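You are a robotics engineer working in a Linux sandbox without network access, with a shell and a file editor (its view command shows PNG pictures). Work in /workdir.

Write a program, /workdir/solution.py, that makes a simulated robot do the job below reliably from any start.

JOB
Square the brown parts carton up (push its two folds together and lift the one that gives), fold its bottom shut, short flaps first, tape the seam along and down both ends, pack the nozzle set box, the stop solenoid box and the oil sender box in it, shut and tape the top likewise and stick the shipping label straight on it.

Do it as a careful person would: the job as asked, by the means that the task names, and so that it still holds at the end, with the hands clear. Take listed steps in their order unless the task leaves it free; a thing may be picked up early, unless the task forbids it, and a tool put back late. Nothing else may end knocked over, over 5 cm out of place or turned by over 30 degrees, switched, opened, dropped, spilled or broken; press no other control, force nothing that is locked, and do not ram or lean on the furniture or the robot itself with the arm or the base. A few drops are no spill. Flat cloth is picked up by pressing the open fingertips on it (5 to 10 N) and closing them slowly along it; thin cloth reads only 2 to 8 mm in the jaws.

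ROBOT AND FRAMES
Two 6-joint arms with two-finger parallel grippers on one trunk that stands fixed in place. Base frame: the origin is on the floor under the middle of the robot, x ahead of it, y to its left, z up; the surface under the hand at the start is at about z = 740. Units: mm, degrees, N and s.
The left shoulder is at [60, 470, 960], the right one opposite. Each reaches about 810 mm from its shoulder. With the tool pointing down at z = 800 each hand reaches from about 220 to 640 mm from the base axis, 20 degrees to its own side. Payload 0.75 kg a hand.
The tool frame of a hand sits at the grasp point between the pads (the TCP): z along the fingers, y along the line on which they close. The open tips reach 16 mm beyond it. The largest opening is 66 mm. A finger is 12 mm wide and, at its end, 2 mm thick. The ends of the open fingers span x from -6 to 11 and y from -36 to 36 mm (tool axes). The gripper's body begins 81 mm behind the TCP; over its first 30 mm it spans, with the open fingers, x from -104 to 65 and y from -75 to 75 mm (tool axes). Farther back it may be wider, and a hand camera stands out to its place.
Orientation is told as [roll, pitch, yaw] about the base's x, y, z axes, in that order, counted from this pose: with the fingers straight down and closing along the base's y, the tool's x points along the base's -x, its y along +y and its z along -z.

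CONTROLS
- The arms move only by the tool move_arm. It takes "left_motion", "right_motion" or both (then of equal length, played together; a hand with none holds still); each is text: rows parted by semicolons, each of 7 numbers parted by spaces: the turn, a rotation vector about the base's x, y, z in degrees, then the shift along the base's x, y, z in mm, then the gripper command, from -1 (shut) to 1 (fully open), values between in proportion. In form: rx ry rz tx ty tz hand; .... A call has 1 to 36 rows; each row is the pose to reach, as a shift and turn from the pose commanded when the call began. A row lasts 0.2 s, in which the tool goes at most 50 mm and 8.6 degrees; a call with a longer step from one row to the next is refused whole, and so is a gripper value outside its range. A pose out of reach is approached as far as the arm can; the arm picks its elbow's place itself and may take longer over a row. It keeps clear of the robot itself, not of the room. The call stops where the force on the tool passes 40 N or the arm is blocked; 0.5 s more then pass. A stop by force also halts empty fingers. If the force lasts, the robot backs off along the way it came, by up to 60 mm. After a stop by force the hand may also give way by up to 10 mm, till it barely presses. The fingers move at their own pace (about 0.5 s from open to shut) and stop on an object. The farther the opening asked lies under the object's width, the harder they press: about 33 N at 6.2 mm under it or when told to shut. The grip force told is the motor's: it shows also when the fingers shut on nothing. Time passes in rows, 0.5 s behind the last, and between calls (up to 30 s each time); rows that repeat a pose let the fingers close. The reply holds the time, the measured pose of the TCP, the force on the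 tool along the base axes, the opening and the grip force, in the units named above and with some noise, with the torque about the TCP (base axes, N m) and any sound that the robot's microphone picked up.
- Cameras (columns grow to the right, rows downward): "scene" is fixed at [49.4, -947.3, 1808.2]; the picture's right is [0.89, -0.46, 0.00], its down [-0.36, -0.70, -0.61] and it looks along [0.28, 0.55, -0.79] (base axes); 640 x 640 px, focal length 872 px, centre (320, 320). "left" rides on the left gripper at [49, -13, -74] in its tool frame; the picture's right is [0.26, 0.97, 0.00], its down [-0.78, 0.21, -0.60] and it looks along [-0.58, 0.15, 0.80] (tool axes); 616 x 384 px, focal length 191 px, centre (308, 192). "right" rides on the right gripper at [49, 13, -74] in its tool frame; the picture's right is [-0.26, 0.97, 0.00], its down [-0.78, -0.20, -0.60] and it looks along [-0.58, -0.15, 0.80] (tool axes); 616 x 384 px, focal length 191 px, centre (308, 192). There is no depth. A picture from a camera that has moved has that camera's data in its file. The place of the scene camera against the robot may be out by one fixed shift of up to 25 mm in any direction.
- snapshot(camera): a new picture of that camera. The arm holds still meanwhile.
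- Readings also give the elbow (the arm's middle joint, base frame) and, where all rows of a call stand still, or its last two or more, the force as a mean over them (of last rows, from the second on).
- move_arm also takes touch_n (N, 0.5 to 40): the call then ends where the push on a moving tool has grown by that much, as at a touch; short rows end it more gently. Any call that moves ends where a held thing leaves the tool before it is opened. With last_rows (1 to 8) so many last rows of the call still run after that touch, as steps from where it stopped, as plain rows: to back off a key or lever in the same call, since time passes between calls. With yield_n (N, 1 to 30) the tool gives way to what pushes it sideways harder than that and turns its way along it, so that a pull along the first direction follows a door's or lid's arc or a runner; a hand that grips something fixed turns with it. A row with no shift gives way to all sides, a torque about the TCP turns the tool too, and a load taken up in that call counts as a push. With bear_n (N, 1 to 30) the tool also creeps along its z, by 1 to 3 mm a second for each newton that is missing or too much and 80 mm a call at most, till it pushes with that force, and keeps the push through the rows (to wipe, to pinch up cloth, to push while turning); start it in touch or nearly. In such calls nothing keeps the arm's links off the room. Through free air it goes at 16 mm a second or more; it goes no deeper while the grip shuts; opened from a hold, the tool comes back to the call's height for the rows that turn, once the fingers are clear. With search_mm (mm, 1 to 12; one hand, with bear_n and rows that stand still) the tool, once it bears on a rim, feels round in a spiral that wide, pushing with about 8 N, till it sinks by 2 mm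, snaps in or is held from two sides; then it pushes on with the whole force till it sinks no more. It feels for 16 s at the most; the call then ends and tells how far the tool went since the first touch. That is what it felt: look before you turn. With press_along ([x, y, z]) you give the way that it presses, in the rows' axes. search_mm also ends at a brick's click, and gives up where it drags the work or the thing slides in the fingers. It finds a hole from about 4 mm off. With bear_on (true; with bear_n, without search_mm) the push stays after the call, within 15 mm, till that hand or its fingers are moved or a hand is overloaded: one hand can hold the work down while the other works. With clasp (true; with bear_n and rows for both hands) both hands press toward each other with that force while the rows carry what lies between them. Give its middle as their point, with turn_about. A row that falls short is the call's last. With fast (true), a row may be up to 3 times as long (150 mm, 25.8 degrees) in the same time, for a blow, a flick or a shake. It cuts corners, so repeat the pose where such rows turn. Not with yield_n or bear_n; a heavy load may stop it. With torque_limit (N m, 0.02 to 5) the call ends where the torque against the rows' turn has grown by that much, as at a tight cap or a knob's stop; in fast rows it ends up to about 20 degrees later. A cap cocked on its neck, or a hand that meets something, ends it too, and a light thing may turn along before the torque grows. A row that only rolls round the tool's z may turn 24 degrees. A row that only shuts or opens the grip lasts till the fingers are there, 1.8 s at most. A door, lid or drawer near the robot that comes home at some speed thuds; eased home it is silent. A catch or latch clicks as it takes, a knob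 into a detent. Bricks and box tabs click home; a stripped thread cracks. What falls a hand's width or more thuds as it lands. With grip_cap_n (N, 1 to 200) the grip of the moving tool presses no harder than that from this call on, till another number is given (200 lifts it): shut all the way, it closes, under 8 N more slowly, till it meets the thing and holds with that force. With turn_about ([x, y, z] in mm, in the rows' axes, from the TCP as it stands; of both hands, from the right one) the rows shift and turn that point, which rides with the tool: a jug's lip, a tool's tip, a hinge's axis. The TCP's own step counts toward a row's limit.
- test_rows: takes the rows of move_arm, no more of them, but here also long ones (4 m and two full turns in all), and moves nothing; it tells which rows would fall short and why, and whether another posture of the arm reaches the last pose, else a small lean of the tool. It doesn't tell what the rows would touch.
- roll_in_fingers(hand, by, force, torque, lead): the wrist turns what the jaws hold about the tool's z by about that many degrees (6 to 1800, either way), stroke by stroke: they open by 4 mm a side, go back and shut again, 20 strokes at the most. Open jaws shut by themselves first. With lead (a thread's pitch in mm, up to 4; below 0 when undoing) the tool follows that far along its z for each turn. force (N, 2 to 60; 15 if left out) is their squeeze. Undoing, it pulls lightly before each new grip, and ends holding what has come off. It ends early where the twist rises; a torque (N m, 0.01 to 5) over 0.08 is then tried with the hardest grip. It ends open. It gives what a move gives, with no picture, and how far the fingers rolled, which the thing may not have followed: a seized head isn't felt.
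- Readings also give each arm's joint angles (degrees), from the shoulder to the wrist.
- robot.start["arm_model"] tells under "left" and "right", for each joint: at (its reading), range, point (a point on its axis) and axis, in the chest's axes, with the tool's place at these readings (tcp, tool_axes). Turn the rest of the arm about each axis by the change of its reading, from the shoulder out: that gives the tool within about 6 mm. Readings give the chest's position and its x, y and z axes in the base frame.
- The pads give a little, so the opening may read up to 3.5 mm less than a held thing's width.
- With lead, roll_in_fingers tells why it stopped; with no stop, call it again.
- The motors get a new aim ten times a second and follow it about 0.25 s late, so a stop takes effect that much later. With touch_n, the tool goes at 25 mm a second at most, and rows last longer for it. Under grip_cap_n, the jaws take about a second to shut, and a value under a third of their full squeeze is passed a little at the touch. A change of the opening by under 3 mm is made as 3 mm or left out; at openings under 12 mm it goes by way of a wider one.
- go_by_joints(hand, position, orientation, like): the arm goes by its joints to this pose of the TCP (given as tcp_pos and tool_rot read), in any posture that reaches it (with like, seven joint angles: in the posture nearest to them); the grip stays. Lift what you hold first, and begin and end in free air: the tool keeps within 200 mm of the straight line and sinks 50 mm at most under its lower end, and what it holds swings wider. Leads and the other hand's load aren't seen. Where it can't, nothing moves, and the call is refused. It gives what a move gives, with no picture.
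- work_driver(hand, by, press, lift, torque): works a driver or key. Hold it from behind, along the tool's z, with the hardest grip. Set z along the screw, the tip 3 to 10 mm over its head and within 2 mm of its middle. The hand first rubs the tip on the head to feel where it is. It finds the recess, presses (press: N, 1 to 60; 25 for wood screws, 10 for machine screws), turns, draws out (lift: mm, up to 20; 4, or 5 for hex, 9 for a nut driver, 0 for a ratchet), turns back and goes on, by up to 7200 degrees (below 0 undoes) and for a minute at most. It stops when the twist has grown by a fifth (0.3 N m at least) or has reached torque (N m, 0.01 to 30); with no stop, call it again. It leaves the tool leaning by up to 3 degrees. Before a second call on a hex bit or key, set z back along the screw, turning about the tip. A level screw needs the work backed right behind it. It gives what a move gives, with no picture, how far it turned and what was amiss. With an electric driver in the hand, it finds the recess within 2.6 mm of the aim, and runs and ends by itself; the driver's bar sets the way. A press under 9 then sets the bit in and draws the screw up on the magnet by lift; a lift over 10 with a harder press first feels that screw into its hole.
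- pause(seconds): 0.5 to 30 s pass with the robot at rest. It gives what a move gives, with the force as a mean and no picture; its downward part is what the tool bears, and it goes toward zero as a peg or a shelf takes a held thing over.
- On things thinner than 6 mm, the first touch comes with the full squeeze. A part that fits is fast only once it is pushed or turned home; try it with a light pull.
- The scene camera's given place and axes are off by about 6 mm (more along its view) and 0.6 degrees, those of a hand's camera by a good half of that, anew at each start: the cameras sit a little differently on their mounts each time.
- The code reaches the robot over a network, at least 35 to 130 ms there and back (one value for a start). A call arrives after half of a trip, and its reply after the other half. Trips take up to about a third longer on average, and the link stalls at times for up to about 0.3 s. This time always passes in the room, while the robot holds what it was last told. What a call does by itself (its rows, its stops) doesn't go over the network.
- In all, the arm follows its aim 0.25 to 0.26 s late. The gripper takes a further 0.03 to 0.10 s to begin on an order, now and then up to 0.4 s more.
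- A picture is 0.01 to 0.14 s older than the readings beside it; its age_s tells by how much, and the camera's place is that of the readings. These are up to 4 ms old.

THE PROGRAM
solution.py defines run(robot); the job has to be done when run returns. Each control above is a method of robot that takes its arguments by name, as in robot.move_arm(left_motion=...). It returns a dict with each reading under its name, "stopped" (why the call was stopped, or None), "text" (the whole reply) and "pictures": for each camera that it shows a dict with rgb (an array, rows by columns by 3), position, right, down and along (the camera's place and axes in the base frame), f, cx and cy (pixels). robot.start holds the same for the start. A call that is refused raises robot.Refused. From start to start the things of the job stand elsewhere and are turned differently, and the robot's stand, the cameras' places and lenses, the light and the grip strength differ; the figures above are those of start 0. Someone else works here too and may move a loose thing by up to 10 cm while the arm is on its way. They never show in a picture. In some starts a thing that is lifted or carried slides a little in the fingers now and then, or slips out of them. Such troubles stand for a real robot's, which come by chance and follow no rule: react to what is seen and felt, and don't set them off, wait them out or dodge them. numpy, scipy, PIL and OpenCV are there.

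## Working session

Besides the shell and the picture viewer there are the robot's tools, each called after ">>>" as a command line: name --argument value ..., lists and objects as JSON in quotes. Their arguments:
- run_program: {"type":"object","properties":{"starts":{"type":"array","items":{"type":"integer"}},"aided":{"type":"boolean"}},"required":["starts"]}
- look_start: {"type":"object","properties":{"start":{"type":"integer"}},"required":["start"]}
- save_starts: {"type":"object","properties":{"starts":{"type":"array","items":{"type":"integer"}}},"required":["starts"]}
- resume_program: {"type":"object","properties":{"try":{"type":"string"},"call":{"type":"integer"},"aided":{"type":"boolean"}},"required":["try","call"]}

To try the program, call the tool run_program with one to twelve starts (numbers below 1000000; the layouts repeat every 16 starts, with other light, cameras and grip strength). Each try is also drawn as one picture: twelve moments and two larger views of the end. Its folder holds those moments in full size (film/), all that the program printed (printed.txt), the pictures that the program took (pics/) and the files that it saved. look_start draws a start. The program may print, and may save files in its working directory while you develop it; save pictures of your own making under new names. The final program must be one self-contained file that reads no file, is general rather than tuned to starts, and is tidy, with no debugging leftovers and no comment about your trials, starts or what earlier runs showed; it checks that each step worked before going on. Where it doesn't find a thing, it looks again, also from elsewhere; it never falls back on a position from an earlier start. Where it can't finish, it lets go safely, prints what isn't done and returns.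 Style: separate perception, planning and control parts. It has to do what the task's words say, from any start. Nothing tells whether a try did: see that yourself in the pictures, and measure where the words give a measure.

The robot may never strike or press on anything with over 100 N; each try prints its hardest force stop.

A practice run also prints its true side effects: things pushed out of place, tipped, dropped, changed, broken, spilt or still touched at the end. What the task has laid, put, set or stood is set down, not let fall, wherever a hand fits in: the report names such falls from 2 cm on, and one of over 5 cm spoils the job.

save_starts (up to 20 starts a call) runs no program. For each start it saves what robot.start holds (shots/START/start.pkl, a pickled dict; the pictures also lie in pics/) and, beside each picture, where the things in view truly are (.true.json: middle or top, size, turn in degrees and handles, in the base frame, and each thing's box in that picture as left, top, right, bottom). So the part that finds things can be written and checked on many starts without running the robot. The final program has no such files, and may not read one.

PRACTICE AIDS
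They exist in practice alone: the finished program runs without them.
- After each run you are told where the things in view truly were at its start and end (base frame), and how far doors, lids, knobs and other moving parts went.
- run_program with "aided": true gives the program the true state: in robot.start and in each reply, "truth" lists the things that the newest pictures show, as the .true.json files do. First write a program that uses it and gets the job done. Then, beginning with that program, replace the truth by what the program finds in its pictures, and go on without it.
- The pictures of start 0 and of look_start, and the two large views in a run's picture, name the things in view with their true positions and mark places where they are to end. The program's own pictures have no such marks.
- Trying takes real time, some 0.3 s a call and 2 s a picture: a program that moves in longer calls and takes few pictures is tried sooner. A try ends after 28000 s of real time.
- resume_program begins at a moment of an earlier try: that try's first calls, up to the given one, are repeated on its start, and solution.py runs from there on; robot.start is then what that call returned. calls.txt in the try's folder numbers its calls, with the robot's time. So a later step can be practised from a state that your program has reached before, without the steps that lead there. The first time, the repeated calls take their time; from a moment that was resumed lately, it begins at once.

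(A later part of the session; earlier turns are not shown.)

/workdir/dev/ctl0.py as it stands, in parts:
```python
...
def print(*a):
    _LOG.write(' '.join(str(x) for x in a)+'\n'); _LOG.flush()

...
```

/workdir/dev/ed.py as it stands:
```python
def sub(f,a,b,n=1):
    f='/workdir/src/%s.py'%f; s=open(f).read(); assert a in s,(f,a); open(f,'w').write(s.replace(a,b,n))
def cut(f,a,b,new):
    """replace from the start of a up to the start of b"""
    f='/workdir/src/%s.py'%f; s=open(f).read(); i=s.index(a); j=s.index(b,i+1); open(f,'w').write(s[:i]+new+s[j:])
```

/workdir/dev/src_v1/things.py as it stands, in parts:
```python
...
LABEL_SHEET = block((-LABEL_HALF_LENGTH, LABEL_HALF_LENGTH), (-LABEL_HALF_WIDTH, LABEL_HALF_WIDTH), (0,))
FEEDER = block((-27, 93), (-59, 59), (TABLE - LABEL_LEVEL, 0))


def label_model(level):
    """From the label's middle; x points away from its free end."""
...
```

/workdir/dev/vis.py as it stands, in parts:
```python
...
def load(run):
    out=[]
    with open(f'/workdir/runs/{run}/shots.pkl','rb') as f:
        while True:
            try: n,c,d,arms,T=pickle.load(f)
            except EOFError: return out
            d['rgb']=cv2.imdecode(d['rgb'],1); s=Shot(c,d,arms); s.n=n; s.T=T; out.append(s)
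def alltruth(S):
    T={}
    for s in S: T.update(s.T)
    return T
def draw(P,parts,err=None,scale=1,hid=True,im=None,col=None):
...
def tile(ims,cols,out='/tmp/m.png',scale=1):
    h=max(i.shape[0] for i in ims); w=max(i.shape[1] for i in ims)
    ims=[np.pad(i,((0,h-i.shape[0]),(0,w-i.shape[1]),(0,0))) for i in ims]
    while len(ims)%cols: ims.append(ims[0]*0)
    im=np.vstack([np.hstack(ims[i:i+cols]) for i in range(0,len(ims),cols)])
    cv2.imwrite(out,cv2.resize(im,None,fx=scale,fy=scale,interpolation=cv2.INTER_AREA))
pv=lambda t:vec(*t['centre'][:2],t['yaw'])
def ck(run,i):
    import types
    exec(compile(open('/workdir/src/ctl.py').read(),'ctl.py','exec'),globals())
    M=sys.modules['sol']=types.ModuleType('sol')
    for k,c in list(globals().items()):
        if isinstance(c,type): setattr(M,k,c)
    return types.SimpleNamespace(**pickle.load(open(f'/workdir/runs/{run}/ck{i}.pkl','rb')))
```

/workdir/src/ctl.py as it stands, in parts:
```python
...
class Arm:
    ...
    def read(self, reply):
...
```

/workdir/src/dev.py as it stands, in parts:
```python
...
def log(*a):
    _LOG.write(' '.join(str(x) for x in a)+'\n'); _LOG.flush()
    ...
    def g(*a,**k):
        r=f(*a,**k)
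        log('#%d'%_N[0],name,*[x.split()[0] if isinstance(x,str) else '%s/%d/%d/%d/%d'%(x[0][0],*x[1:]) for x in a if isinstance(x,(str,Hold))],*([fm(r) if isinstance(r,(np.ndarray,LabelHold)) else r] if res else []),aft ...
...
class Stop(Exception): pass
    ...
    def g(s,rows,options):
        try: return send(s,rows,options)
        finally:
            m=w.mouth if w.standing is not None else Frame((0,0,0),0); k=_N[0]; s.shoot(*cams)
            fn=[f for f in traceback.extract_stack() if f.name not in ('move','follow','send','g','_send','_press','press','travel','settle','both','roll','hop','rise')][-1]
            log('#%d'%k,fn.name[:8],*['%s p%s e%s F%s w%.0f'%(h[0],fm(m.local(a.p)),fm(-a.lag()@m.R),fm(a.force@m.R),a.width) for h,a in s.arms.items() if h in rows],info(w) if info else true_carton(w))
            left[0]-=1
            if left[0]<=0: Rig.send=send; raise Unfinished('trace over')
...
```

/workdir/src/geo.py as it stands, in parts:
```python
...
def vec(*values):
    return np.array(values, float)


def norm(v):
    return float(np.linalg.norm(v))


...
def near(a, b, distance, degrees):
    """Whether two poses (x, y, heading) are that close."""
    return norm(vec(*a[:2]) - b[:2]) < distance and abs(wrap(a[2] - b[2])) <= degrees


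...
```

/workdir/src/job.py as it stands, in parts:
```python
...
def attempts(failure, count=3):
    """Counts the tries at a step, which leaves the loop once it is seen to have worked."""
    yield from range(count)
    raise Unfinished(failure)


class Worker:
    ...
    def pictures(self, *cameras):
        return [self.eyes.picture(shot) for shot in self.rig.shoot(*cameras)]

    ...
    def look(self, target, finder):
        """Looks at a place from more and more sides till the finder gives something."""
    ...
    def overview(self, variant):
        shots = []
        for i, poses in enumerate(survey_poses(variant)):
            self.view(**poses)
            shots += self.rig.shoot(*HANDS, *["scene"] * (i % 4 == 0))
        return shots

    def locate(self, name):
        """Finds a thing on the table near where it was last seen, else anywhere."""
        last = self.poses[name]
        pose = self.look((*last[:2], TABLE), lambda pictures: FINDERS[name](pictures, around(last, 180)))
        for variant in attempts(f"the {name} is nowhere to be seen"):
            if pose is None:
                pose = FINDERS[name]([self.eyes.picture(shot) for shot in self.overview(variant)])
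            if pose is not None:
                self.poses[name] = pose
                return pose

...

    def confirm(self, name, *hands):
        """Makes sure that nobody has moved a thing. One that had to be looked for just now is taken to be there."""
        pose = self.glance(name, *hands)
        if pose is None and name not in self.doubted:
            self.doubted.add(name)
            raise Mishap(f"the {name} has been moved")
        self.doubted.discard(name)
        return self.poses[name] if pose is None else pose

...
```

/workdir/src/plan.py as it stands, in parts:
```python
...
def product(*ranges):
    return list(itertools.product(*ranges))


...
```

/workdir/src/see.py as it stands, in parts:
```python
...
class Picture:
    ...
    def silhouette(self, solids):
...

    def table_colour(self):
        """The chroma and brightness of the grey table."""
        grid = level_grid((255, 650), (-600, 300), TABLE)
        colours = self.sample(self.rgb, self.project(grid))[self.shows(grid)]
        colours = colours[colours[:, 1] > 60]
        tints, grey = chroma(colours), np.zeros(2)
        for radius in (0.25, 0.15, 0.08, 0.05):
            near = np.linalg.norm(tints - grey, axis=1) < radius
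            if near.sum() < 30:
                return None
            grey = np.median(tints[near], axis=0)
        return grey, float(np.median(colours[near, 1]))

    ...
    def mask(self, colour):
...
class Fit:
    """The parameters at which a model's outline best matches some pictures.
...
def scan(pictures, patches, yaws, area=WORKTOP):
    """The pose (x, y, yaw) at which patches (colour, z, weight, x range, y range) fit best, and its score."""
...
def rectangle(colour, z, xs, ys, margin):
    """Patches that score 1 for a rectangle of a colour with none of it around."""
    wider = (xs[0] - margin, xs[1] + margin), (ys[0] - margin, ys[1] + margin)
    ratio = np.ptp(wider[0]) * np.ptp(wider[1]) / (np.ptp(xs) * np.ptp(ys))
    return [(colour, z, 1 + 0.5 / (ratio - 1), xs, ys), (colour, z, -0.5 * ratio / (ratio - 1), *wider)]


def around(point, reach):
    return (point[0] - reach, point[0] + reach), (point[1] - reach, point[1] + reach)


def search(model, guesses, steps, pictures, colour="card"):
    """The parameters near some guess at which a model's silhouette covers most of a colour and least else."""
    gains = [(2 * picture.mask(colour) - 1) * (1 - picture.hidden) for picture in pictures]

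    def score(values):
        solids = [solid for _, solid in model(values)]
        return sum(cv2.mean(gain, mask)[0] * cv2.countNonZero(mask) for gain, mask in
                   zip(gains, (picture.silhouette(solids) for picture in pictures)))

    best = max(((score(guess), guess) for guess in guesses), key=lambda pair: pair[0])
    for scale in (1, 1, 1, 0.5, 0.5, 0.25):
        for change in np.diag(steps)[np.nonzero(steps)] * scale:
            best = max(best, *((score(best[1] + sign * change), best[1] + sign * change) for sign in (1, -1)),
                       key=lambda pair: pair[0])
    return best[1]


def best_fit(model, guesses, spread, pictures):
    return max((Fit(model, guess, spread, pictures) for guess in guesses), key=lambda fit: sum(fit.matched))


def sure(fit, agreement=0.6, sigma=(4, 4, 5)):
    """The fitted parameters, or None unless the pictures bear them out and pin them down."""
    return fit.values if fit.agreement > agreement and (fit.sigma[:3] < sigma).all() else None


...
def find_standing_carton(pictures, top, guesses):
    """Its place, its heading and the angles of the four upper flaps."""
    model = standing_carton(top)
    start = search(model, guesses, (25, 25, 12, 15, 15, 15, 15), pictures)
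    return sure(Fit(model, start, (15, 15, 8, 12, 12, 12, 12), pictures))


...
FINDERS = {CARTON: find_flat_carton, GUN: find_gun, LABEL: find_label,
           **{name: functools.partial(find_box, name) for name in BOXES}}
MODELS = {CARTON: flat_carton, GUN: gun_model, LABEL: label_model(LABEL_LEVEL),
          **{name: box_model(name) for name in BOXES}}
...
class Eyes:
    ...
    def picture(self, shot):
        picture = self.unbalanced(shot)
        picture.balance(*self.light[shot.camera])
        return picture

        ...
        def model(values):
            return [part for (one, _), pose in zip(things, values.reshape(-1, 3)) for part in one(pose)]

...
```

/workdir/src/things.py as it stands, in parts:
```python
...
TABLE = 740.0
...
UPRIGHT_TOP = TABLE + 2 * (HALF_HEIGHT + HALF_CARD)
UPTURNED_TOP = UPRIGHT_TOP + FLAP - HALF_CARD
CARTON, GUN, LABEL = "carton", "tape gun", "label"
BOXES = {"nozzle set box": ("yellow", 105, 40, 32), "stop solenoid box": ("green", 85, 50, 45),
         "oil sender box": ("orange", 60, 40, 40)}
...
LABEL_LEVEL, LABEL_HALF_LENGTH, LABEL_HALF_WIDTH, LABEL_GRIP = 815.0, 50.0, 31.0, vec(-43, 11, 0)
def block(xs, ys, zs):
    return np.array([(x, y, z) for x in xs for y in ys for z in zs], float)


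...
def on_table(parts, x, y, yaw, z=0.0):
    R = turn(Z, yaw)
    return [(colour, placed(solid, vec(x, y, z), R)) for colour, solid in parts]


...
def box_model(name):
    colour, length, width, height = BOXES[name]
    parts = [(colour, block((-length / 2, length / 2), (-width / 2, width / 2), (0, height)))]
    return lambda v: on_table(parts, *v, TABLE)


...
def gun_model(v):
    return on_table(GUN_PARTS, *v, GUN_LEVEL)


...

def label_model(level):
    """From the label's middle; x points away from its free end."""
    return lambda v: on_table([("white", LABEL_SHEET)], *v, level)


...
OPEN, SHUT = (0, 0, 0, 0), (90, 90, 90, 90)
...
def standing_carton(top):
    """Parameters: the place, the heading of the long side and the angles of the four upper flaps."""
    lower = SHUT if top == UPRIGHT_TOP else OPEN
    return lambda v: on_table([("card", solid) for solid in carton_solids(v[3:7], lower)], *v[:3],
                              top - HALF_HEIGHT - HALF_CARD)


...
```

View /tmp/m_110_start10.png

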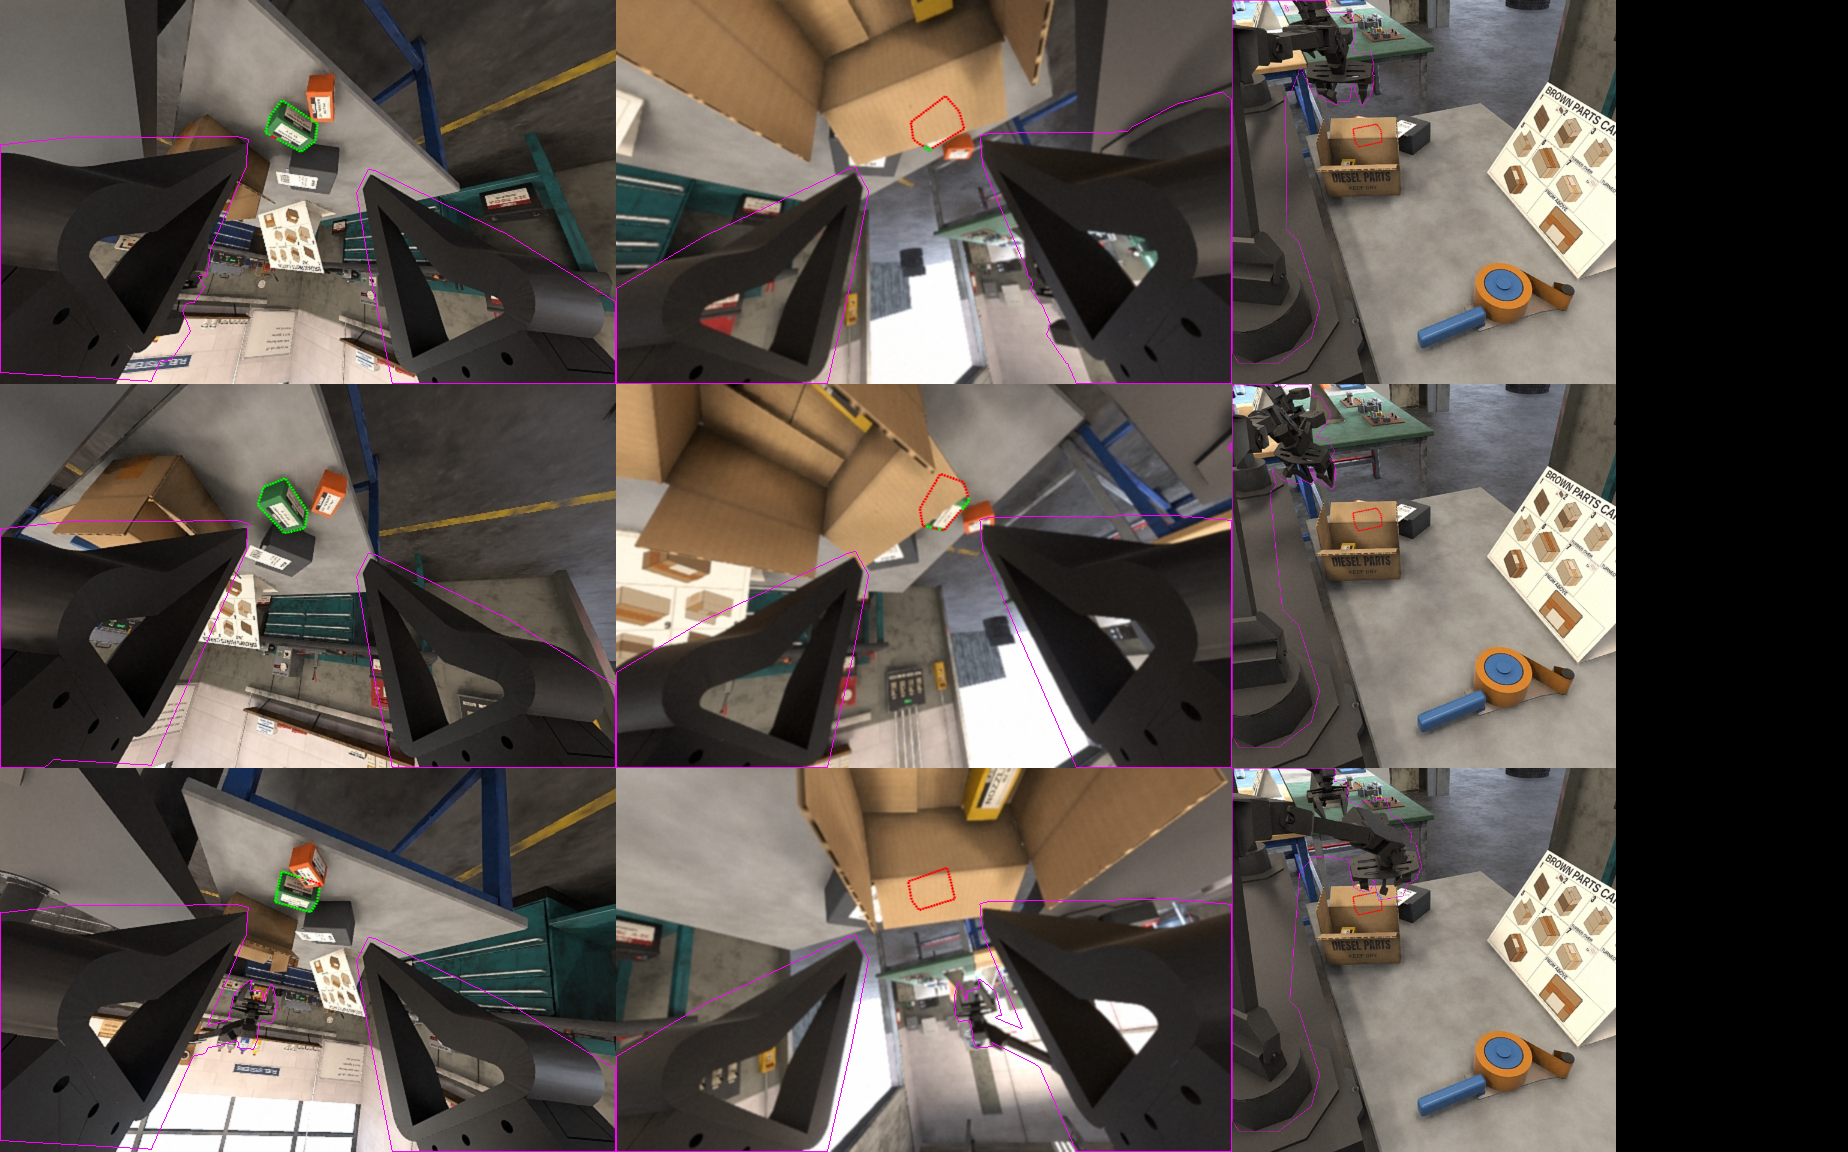

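```bash
cd /workdir && python3 - <<'EOF'
exec(open('/workdir/dev/ed.py').read())
sub('things','''def label_model(level):''','''FEEDER = block((-27, 93), (-59, 59), (TABLE, LABEL_LEVEL))


def label_model(level):''')
sub('things','''(0,))


FEEDER =''','''(0,))
FEEDER =''')
sub('see','''    def table_colour(self):''','''    def hide(self, solids, level):
        """Whatever lies under a level can't be seen through the parts of solids that stand above it."""
        self.hidden |= self.silhouette(solid.clip((-np.inf, -np.inf, level)) for solid in solids if solid[:, 2].max() > level)
        return self

    def table_colour(self):''')
cut('job','    def locate(self, name):','    def confirm(self','''    def screened(self, pictures, name):
        """The pictures without what the feeder and the standing carton may hide of a thing."""
        parts = on_table([(None, FEEDER)], *self.poses[LABEL])
        if self.standing is not None:
            parts += standing_carton(self.top)(self.standing)
        level = max(solid[:, 2].max() for _, solid in MODELS[name](self.poses[name]))
        return [picture.hide([solid for _, solid in parts], level) for picture in pictures]

    def locate(self, name):
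        """Finds a thing on the table near where it was last seen, else anywhere."""
        last = self.poses[name]
        pose = self.look((*last[:2], TABLE), lambda pictures: FINDERS[name](self.screened(pictures, name), around(last, 180)))
        for variant in attempts(f"the {name} is nowhere to be seen"):
            if pose is None:
                pose = FINDERS[name](self.screened(map(self.eyes.picture, self.overview(variant)), name))
            if pose is not None:
                self.poses[name] = pose
                return pose

    def glance(self, name, *hands):
        """The thing's pose as seen from where the hands hover; None unless it has hardly changed."""
        last = self.poses[name]
        pose = sure(Fit(MODELS[name], last, (8, 8, 5), self.screened(self.pictures(*hands, "scene"), name)), 0.4)
        return pose if pose is not None and near(pose, last, 15, 12) else None

''')
EOF
cat > /tmp/a.py <<'EOF'
exec(open('/workdir/dev/vis.py').read())
for run,k,name in (('110_start7',1,'oil sender box'),('110_start10',10,'stop solenoid box'),('110_start11',11,'oil sender box'),('110_start12',9,'nozzle set box')):
    S=load(run); w=ck(run,k); T=alltruth(S)
    first=S[-51:-42]
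    parts = on_table([(None, FEEDER)], *w.poses[LABEL])
    if w.standing is not None: parts += standing_carton(w.top)(w.standing)
    P=[w.eyes.picture(s).hide([s for _,s in parts],TABLE+BOXES[name][3]) for s in first]
    tr=pv(T[name]); print(run,tr)
    ims=[]
    for p in P:
        im=draw(p,box_model(name)(tr),scale=1)
        ims.append(im[:384,:616] if p.size[0]==384 else im[:384,:616])
    tile(ims,3,'/tmp/m_%s.png'%run)
    for n in (3,6,9):
        colour, length, width, height = BOXES[name]
        patches = rectangle(colour, TABLE + height / 2, (-length / 2, length / 2), (-width / 2, width / 2), 25)
        pose,score=scan(P[:n],patches,range(0,180,15),around(tr,180))
        f=best_fit(box_model(name), [pose + (0, 0, d) for d in (0, 45, 90, -45)], (30, 30, 45), P[:n])
        print(n,pose,round(score,2),f.values,round(f.agreement,2),f.sigma,f.seen,f.matched)
EOF
python3 /tmp/a.py
```

```text
110_start7 [ 579.  354. -135.]
3 [575. 358.   0.] 0.87 [580.1 354.7  46.6] 0.74 [1.9 3.4 5.2] [24, 3, 6] [24, 0, 4]
6 [587. 350.  60.] 0.97 [580.4 355.9  45.7] 0.81 [1.4 1.8 3.1] [24, 4, 6, 24, 6, 10] [24, 0, 6, 24, 0, 10]
9 [583. 354.  60.] 0.87 [580.4 355.3  46.3] 0.79 [1.2 1.7 2.9] [24, 3, 6, 24, 6, 10, 22, 4, 0] [24, 0, 4, 24, 0, 9, 20, 1, 0]
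110_start10 [ 401.  208. -179.]
3 [413. 180.   0.] 0.81 [399.9 208.2   1. ] 0.78 [2.6 3.4 3. ] [32, 4, 0] [31, 1, 0]
6 [413. 188.   0.] 0.78 [399.9 209.3   0.2] 0.8 [1.8 2.1 2.1] [32, 4, 0, 32, 14, 0] [30, 1, 0, 32, 7, 0]
9 [405. 188.   0.] 0.75 [400.2 208.4   0.3] 0.82 [1.5 1.9 1.8] [32, 4, 0, 32, 13, 0, 28, 0, 0] [30, 1, 0, 32, 5, 0, 25, 0, 0]
110_start11 [ 401.  187. -180.]
3 [409. 163.   0.] 0.84 [401.1 183.   -0.1] 0.83 [2.8 3.7 5.7] [24, 0, 0] [24, 0, 0]
6 [401. 183.  30.] 0.81 [400.8 184.3  -1.2] 0.91 [1.9 2.  3.4] [24, 0, 0, 23, 0, 2] [24, 0, 0, 23, 0, 2]
9 [401. 183.  30.] 0.79 [400.8 184.2  -0.2] 0.92 [1.5 1.7 2.8] [24, 0, 0, 23, 0, 2, 21, 0, 2] [24, 0, 0, 23, 0, 2, 20, 0, 2]
110_start12 [339. 210.  90.]
3 [347. 182.  90.] 0.86 [341.5 203.8  89.6] 0.88 [2.3 2.8 1.8] [29, 7, 0] [29, 7, 0]
6 [343. 202.  90.] 0.84 [342.4 206.1  89.4] 0.92 [1.5 1.7 1.2] [29, 8, 0, 33, 25, 0] [29, 8, 0, 32, 23, 0]
9 [343. 206.  90.] 0.84 [342.6 205.3  89.7] 0.94 [1.3 1.6 1. ] [29, 7, 0, 33, 25, 0, 23, 0, 0] [29, 7, 0, 33, 23, 0, 23, 0, 0]
```

View /tmp/m_110_start7.png

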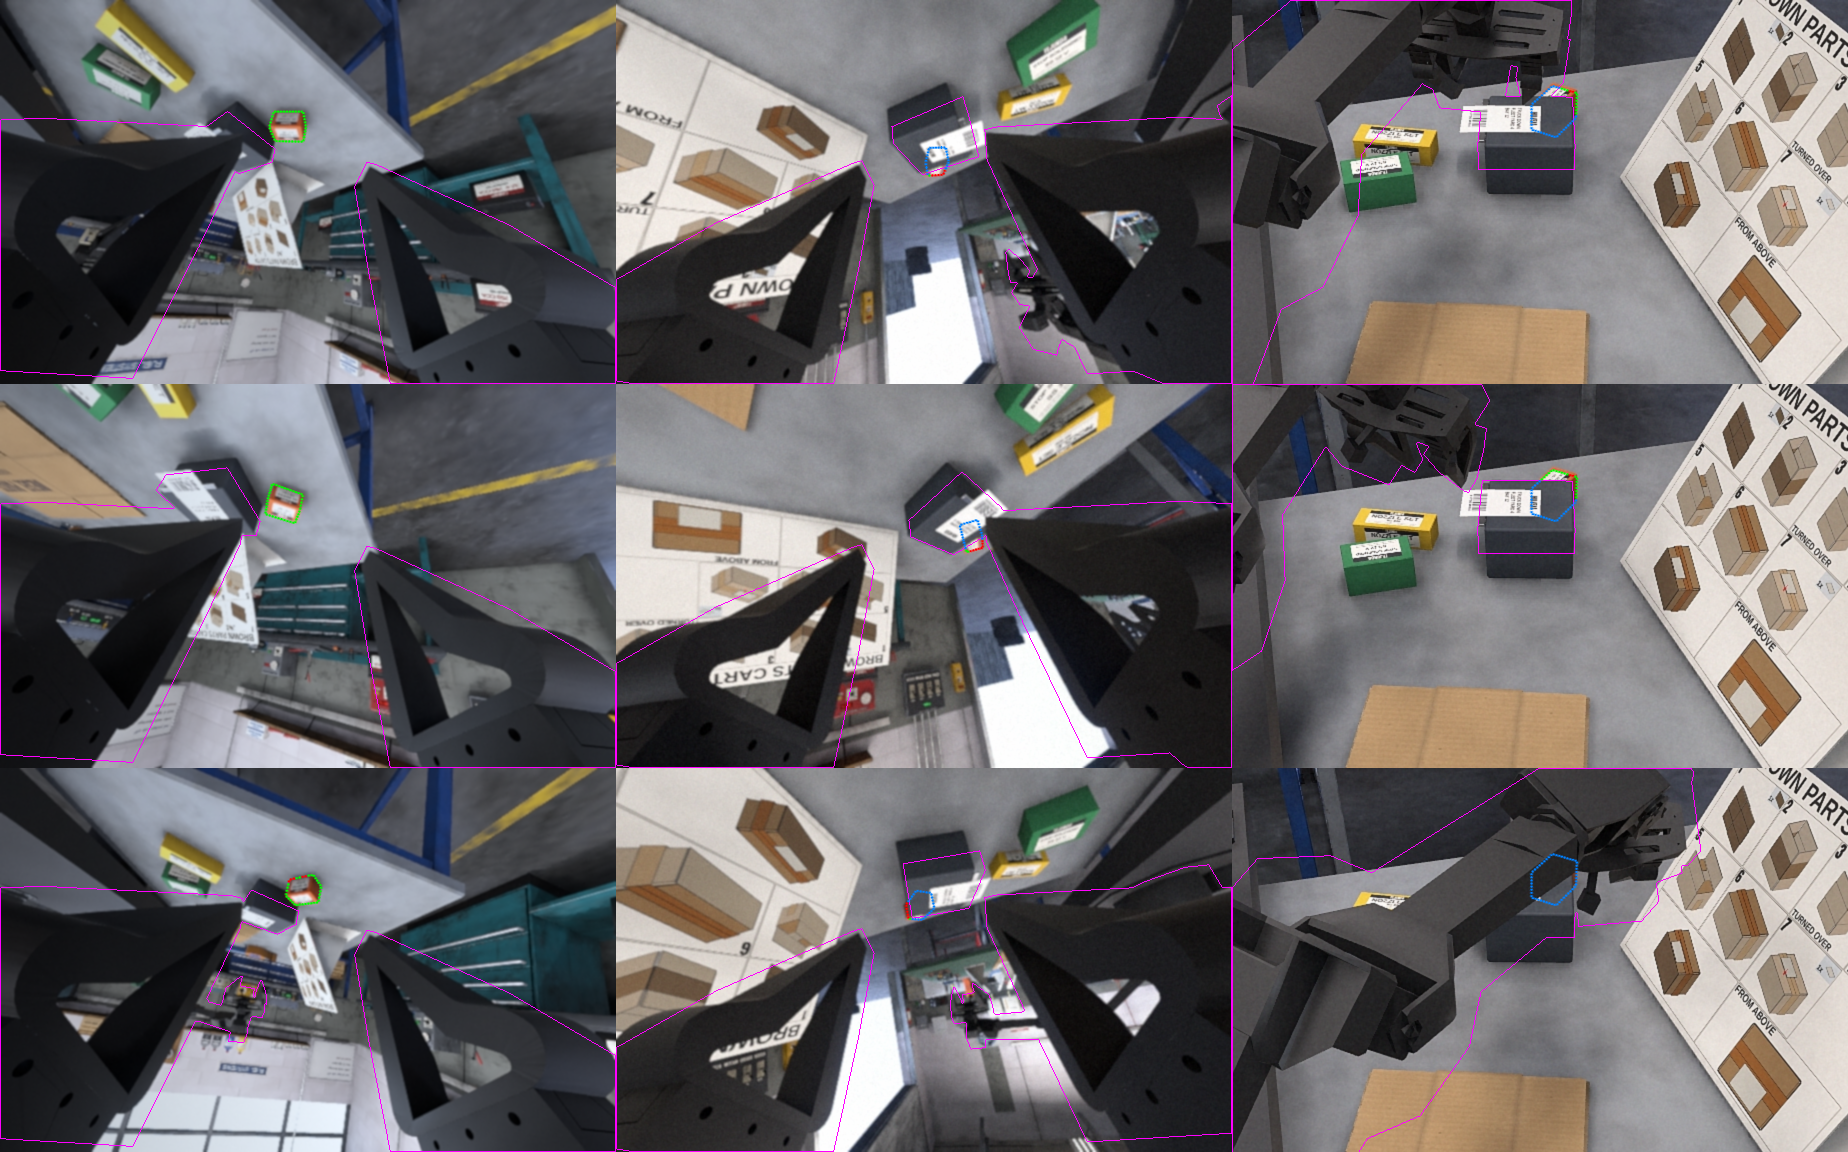

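```bash
cd /workdir && python3 dev/sum.py 110 4 -k 2-4; python3 dev/sum.py 110 6 -k 14-16; python3 dev/sum.py 110 10 12 -k 3-8
```

```text
--- 4 ck3 @123 t=172.3 fold_ends 
[2@107] #123 363,-64,-20,0,0,-3,8 T370,-65,-23 b0 f1 l0 r-0 w87; 
[3@123] #136 361,-72,-25,43,90,-2,9 T367,-70,-26 b0 f1 l93 r94 w89; #149 361,-69,-24,43,90,-2,13 T366,-66,-24 b0 f1 l100 r101; #162 359,-68,-24,42,90,-3,12 T364,-64,-24 b0 f1 l103 r103; #175 363,-69,-24,43,90,-3,7 T368,-66,-24 b0 f1 l104 r104; UNFINISHED the short flaps don't stay folded;
--- 6 ck17 @658 t=1038.0 END 
[14@408] #412 locate tape 467,-503,342 err 9,0,1; #429 held_gun 0,-3,8,1,2,0; #433 press l lag14 depth14 F20; SND#435 rip, rip; #440 press l lag14 depth14 F17; SND#441 rip; SND#451 snap; #466 370,-71,-16,84,85,92,108 T361,-70,-15 b90 f90 l90 r90 w89; #477 is_taped False; #482 locate tape 474,-504,341 err 9,0,1; #499 held_gun 1,-3,9,1,2,0; #503 press l lag14 depth14 F18; SND#505 rip, rip; #510 press l lag14 depth14 F16; SND#514 rip, rip, rip, rip, rip; SND#516 rip, rip, snap; #536 370,-71,-16,83,84,90,87 T362,-70,-16 b90 f90 l90 r90 w89; #547 is_taped True; 
[15@547] #552 locate label 481,218,-34 err 9,4,1; #552 label_hold 8,15; #555 glance label None; MISHAP#555 the label has been moved < take_label:2275 confirm:1754; #564 370,-71,-16,84,99,89,131 T362,-70,-16 b90 f90 l90 r90 w89; #568 stuck_label None; #572 stuck_label None; #576 stuck_label None; #580 locate label 481,218,-34 err 9,4,1; #580 label_hold 8,15; #583 glance label None; #597 aim_label 6,11,2 T-8,31,30 y-1 t20; #625 370,-71,-16,85,85,118,119 T362,-70,-16 b90 f90 l90 r90 w89; #629 stuck_label 6,7,1; # T-3,40,0 y1 t0; 
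[16@629] #633 locate tape 484,-505,341 err 10,-0,1; #657 locate tape 462,-501,342 err 9,0,1;
--- 10 ck10 @322 t=543.5 pack 
[3@149] #162 357,-65,-26,120,90,-3,-2 T358,-66,-27 b-1 f0 l104 r104 w87; #175 362,-67,-22,105,90,-2,-1 T362,-66,-22 b-1 f0 l100 r101 w89; 
[4@175] #185 357,-62,-24,121,84,50,50 T358,-62,-24 b49 f49 l100 r101 w88; 
[5@185] #189 locate tape 429,-538,-1 err -0,-2,1; #207 held_gun 1,2,3,1,2,-1; #211 press l lag14 depth14 F15; SND#213 rip, rip; #218 press l lag14 depth14 F14; SND#222 rip, rip, rip, rip, rip; SND#224 rip, rip, snap; #245 364,-65,-23,84,84,85,100 T364,-64,-24 b90 f91 l100 r101 w87; #250 is_taped True; 
[6@250] STOP#265 None ["right OOR: row 12 (row 12: the arm can't take that pose from this posture; short by 3.0 mm and; #269 see_tipped 357,-53,-27; 
[7@269] IKWARN#278 right [ 48.  51.  26.   2. 102. -20.] 5; #284 338,-14,-23,2,1,-3,-4 T336,-13,-20 b-1 f1 l0 r0 w87; 
[8@284] #294 338,-13,-22,1,2,-58,-63 T336,-12,-20 b-65 f-61 l0 r0 w87;
--- 12 ck9 @280 t=479.0 pack 
[3@149] #162 360,-70,-20,122,90,-2,2 T358,-68,-21 b0 f0 l95 r95 w89; 
[4@162] #172 355,-69,-22,97,90,51,50 T355,-68,-22 b49 f49 l95 r95 w88; 
[5@172] #176 locate tape 443,-525,32 err -5,-2,1; #194 held_gun -1,2,3,1,3,0; #198 press l lag14 depth14 F13; SND#200 rip, rip; #205 press l lag14 depth14 F18; SND#209 rip, rip, rip, rip; SND#211 rip, snap; #232 360,-71,-21,82,84,117,106 T360,-68,-22 b90 f90 l95 r95 w88; #237 is_taped True; 
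[6@237] #255 see_tipped 363,-63,-25; 
[7@255] #270 329,-42,-12,2,1,-2,1 T324,-38,-10 b-1 f0 l0 r-0 w88; 
[8@270] #280 328,-41,-12,3,0,-60,-63 T323,-38,-10 b-64 f-61 l0 r-0 w88;
```

```bash
cd /workdir && cat > /tmp/a.py <<'EOF'
exec(open('/workdir/dev/vis.py').read())
run='110_start4'; S=load(run); w=ck(run,3)
P=[w.eyes.picture(s) for s in S if 133<s.n<=136]
m=standing_carton(UPTURNED_TOP)
v=vec(361,-72,-25,43,90,-2,9)
ims=[draw(p,m(v),scale=1)[:384,:616] for p in P]+[draw(p,m(vec(361,-72,-25,90,90,-2,9)),scale=1)[:384,:616] for p in P]
tile(ims,3)
EOF
python3 /tmp/a.py
```

```text
(no output)
```

View /tmp/m.png

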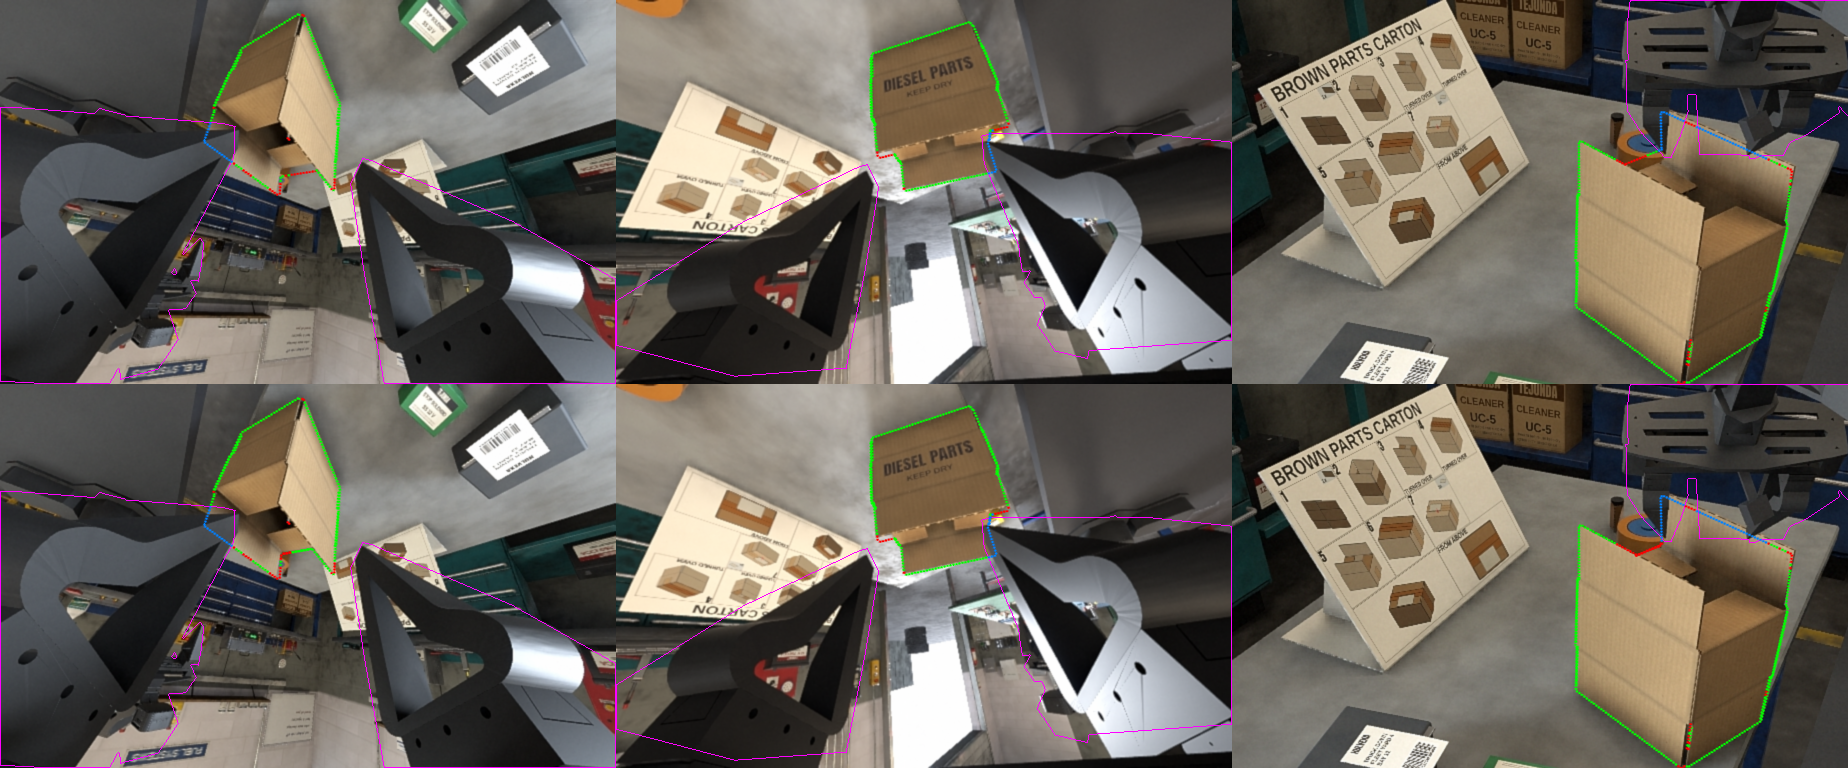

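```bash
cd /workdir && cat > dev/flaps.py <<'EOF'
exec(open('/workdir/dev/vis.py').read())
import re
def cases(pattern):
    for d in sorted(sum((glob.glob('/workdir/runs/'+p) for p in pattern),[])):
        run=os.path.basename(d); S=load(run); step=0; prev=None
        for line in open(d+'/log.txt'):
            m=re.match(r'== ck(\d+)',line)
            if m:
                step=int(m[1]); w=ck(run,step); prev=w.standing
            m=re.match(r'#(\d+) sees_standing (\S+)',line)
            if not m or m[2]=='NOT': continue
            n=int(m[1]); est=vec(*map(float,m[2].split(',')))
            sh=[s for s in S if n-3<s.n<=n]; T=alltruth(sh)
            top=UPTURNED_TOP if step<7 else UPRIGHT_TOP; side='bottom' if step<7 else 'top'
            try: tr=[[T[k]['now'] for k in T if k.endswith('%s %s flap'%(a,side))][0] for a in ('left','right','front','back')]
            except IndexError: prev=est; continue
            if step==2: G=[vec(*w.taping_place,*OPEN)]
            elif step==7: G=[vec(*w.packing_place,*OPEN)]
            else:
                place=w.taping_place if step in (3,12) else None
                flaps={3:(90,90,*prev[5:]),12:(90,90,*prev[5:]),4:(90,90,45,45),13:(90,90,45,45),5:SHUT,14:SHUT,8:(0,0,-60,-60)}.get(step)
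                places=[prev[:3]]+[place]*(place is not None); before=prev[3:].clip(None,90)
                G=[vec(*p,*a) for p in places for a in product(*map(set,zip(before,before if flaps is None else flaps)))]
            gun=[s.T['blue tape gun'] for s in S if s.n<=n and 'blue tape gun' in s.T]
            yield run,step,n,w,sh,top,G,est,tr
            prev=est
def search2(model, guesses, steps, pictures, pen):
    gains = [((1+pen) * picture.mask("card") - pen) * (1 - picture.hidden) * (np.linalg.norm(picture.position-vec(*guesses[0][:2],850))/picture.f)**2 for picture in pictures]
    gains=[g.astype(np.float32) for g in gains]
    def score(values):
        solids = [solid for _, solid in model(values)]
        return sum(cv2.mean(gain, mask)[0] * cv2.countNonZero(mask) for gain, mask in zip(gains, (picture.silhouette(solids) for picture in pictures)))
    best = max(((score(guess), guess) for guess in guesses), key=lambda pair: pair[0])
    for scale in (1, 1, 1, 0.5, 0.5, 0.25):
        for change in np.diag(steps)[np.nonzero(steps)] * scale:
            best = max(best, *((score(best[1] + sign * change), best[1] + sign * change) for sign in (1, -1)), key=lambda pair: pair[0])
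    return best[1]
if __name__=='__main__':
    out=[]
    for run,step,n,w,sh,top,G,est,tr in cases(sys.argv[2:]):
        m=standing_carton(top); res=[]
        for hide,pen in ((1,1),(1,2),(0,2)):
            P=[w.eyes.picture(s) for s in sh]
            if hide: P=[p.hide([s for _,s in gun_model(w.poses[GUN])],TABLE) for p in P]
            st=search2(m,G,(25,25,12,15,15,15,15),P,pen); f=Fit(m,st,(15,15,8,12,12,12,12),P); res.append((f.values,f.agreement))
        out.append((run,step,n,est,tr,res))
    pickle.dump(out,open(sys.argv[1],'wb'))
EOF
ls -d runs/10[2-9]_* runs/110_* | tr '\n' ' '; time (python3 dev/flaps.py /tmp/f1.pkl '110_*' & python3 dev/flaps.py /tmp/f2.pkl '108_*' '102_*'; wait)
```

```text
runs/102_start13 runs/102_start3 runs/103_start3 runs/104_start13 runs/105_start13 runs/106_start13 runs/107_start13 runs/108_start0 runs/108_start1 runs/108_start10 runs/108_start2 runs/108_start4 runs/108_start5 runs/109_start4 runs/110_start1 runs/110_start10 runs/110_start11 runs/110_start12 runs/110_start4 runs/110_start6 runs/110_start7 
real	1m10.418s
user	1m58.186s
sys	0m1.027s
```

```bash
cd /workdir && cat > /tmp/b.py <<'EOF'
import pickle,numpy as np
R=pickle.load(open('/tmp/f1.pkl','rb'))+pickle.load(open('/tmp/f2.pkl','rb'))
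print(len(R))
for steps,idx,name in (((3,12),slice(0,2),'ends'),((4,13),slice(2,4),'sides'),((5,14),slice(2,4),'taped'),((8,),slice(2,4),'spread')):
    print(name)
    for k in range(4):
        v=[]
        for run,step,n,est,tr,res in R:
            if step in steps:
                e=(est if k==0 else res[k-1][0])[3:][idx]; f=max if name=='spread' else min
                v.append((int(f(e)),int(f(tr[idx]))))
        print(' ',k,' '.join('%d/%d'%x for x in sorted(v,reverse=name=='spread')[:14]))
for k in range(3):
    d=np.array([res[k][0][:3]-est[:3] for run,step,n,est,tr,res in R]); a=np.array([res[k][1] for *_,res in R])
    print(k,np.abs(d).max(0).round(1),d.std(0).round(2),a.min().round(2),np.percentile(a,10).round(2))
EOF
python3 /tmp/b.py
```

```text
132
ends
  0 42/102 43/93 43/99 43/103 84/70 84/73 86/71 87/74 88/72 89/73 89/92 89/93 89/95 89/96
  1 16/98 83/73 86/71 87/70 87/72 87/74 88/95 88/96 89/73 89/92 89/93 89/93 89/100 89/102
  2 83/73 86/71 87/70 87/72 87/74 88/95 88/96 89/73 89/92 89/93 89/93 89/98 89/100 89/102
  3 84/73 86/71 87/70 87/72 87/74 88/95 88/96 89/73 89/92 89/93 89/93 89/98 89/100 89/102
sides
  0 38/37 38/37 39/36 40/39 41/38 41/39 48/47 49/46 49/47 49/48 50/47 50/48 50/48 50/49
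  1 38/36 38/37 38/37 40/38 40/39 40/39 48/46 48/47 48/47 49/48 49/49 50/47 50/47 50/48
  2 38/36 38/37 38/37 40/38 40/39 40/39 48/46 48/47 49/48 50/47 50/47 50/48 50/48 50/48
  3 38/36 38/37 38/37 40/38 40/39 40/39 48/47 49/46 49/48 50/47 50/47 50/48 50/48 50/48
taped
  0 83/90 84/90 84/90 84/90 85/90 85/90 85/90 86/89 86/90 86/90 86/90 87/90 87/90 90/90
  1 82/90 82/90 83/90 84/90 84/90 84/90 84/90 85/89 85/90 86/90 86/90 87/90 89/90 91/90
  2 83/90 84/90 85/89 85/90 88/90 90/90 91/90 93/90 95/90 99/90 100/90 103/90 104/90 105/90
  3 83/90 84/90 85/89 85/90 88/90 90/90 91/90 93/90 95/90 99/90 100/90 103/90 104/90 105/90
spread
  0 -57/-59 -58/-61 -59/-61 -60/-61 -60/-61 -60/-61 -60/-62 -60/-62 -60/-62 -61/-62 -62/-62
  1 -56/-59 -58/-61 -59/-61 -59/-61 -59/-61 -59/-61 -59/-62 -59/-62 -60/-62 -60/-62 -62/-62
  2 -56/-59 -58/-61 -59/-61 -59/-61 -59/-61 -59/-62 -59/-62 -60/-61 -60/-62 -60/-62 -62/-62
  3 -56/-59 -58/-61 -59/-61 -59/-61 -59/-61 -59/-62 -59/-62 -60/-61 -60/-62 -60/-62 -62/-62
0 [0.6 0.6 0.6] [0.3  0.3  0.29] 0.85 0.89
1 [0.8 0.7 0.6] [0.31 0.32 0.29] 0.84 0.89
2 [0.8 0.7 0.6] [0.31 0.31 0.29] 0.84 0.88
```

```bash
cd /workdir && python3 - <<'EOF'
exec(open('/workdir/dev/ed.py').read())
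sub('see','''    """The parameters near some guess at which a model's silhouette covers most of a colour and least else."""
    gains = [(2 * picture.mask(colour) - 1) * (1 - picture.hidden) for picture in pictures]''','''    """The parameters near some guess at which a model's silhouette covers most of a colour and least else.

    A pixel of another colour counts double, since one of the right colour may belong to something behind."""
    gains = [(3 * picture.mask(colour) - 2) * (1 - picture.hidden) for picture in pictures]''')
EOF
cat > /tmp/c.py <<'EOF'
__name__='x'
exec(open('/workdir/dev/flaps.py').read())
o={}
for run,step,n,w,sh,top,G,est,tr in cases(sys.argv[1:]):
    if step not in (2,7,3,12): continue
    if step in (2,7): G=[vec(*G[0][:3],a,b,c,c) for a in (0,90) for b in (0,90) for c in (0,45)]
    f=find_standing_carton([w.eyes.picture(s) for s in sh],top,G)
    o.setdefault(step in (2,7),[]).append(int(np.abs(f[3:]).max() if step in (2,7) else f[3:5].min()))
print({k:sorted(v) for k,v in o.items()})
EOF
python3 /tmp/c.py '110_*' & python3 /tmp/c.py '108_*' '102_*'; wait
```

```text
{True: [2, 2, 2, 2, 4, 6, 7, 89, 89, 89, 89], False: [42, 67, 83, 84, 88, 88, 89, 89, 89, 90, 90, 92]}
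{True: [1, 1, 2, 2, 4, 4, 5, 6, 89, 89, 89, 89], False: [86, 87, 87, 89, 89, 89, 89, 90, 90, 100]}
```

```bash
cd /workdir && cat > /tmp/a.py <<'EOF'
exec(open('/workdir/dev/vis.py').read())
run='110_start6'; S=load(run); w=ck(run,15)
P=[w.eyes.picture(s) for s in S if 549<s.n<=555]
pose=vec(481,218,-34)
for p in P:
    f=Fit(MODELS[LABEL],pose,(8,8,5),[p]); print(f.values,f.sigma,f.seen,f.matched)
ims=[draw(p,MODELS[LABEL](pose),scale=1) for p in P[-2:]]
P=[w.eyes.picture(s) for s in S if 466<s.n<=477]
w=ck(run,14); print([s.n for s in S if 466<s.n<=477])
ims+= [draw(P[2],None)]
tile(ims,3)
EOF
python3 /tmp/a.py; cat dev/tapepics.py
```

```text
[479.2 216.5 -34.4] [2.5 3.  2.3] [28] [28]
[482.8 216.1 -34.2] [2.9 3.1 2.7] [30] [23]
[482.2 220.4 -33.9] [2.  2.7 2.2] [42] [30]
[481. 218. -34.] [8. 8. 5.] [0] [0]
[469, 470, 471, 475, 476, 477]
"""python3 dev/tapepics.py RUN_startN [ckrun] : near and far ends at each is_taped"""
exec(open('/workdir/dev/vis.py').read())
import re
ims=[]
for run in sys.argv[1:]:
    S=load(run); po=None
    for l in open(f'/workdir/runs/{run}/log.txt'):
        m=re.match(r'== ck(\d+)',l)
        if m: k=int(m[1])
        m=re.match(r'#(\d+) sees_standing (\S+)',l)
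        if m and m[2]!='NOT': po=vec(*map(float,m[2].split(',')))[:3]; a=int(m[1])
        m=re.match(r'#(\d+) is_taped (\w+)',l)
        if not m: continue
        w=ck(run,k); mo=on_bench(po,w.top); sh=[s for s in S if a<s.n<=int(m[1]) and s.camera!='scene']
        for cam,x in (('left',-100),('right',100)):
            s=[s for s in sh if s.camera==cam][-1]; c=w.eyes.picture(s).project(mo.at(x,0,-20)[None])[0].astype(int)
            im=np.pad(s.data['rgb'][:,:,::-1],((100,100),(100,100),(0,0)))[c[1]+45:c[1]+155,c[0]+40:c[0]+160]
            im=cv2.resize(np.clip(im*1.3,0,255).astype(np.uint8),None,fx=1.7,fy=1.7,interpolation=cv2.INTER_CUBIC)
            ims.append(cv2.putText(im,run.split('start')[1]+' '+m[2][0],(2,14),0,0.5,(255,0,0),2))
tile(ims,min(8,len(ims)))
```

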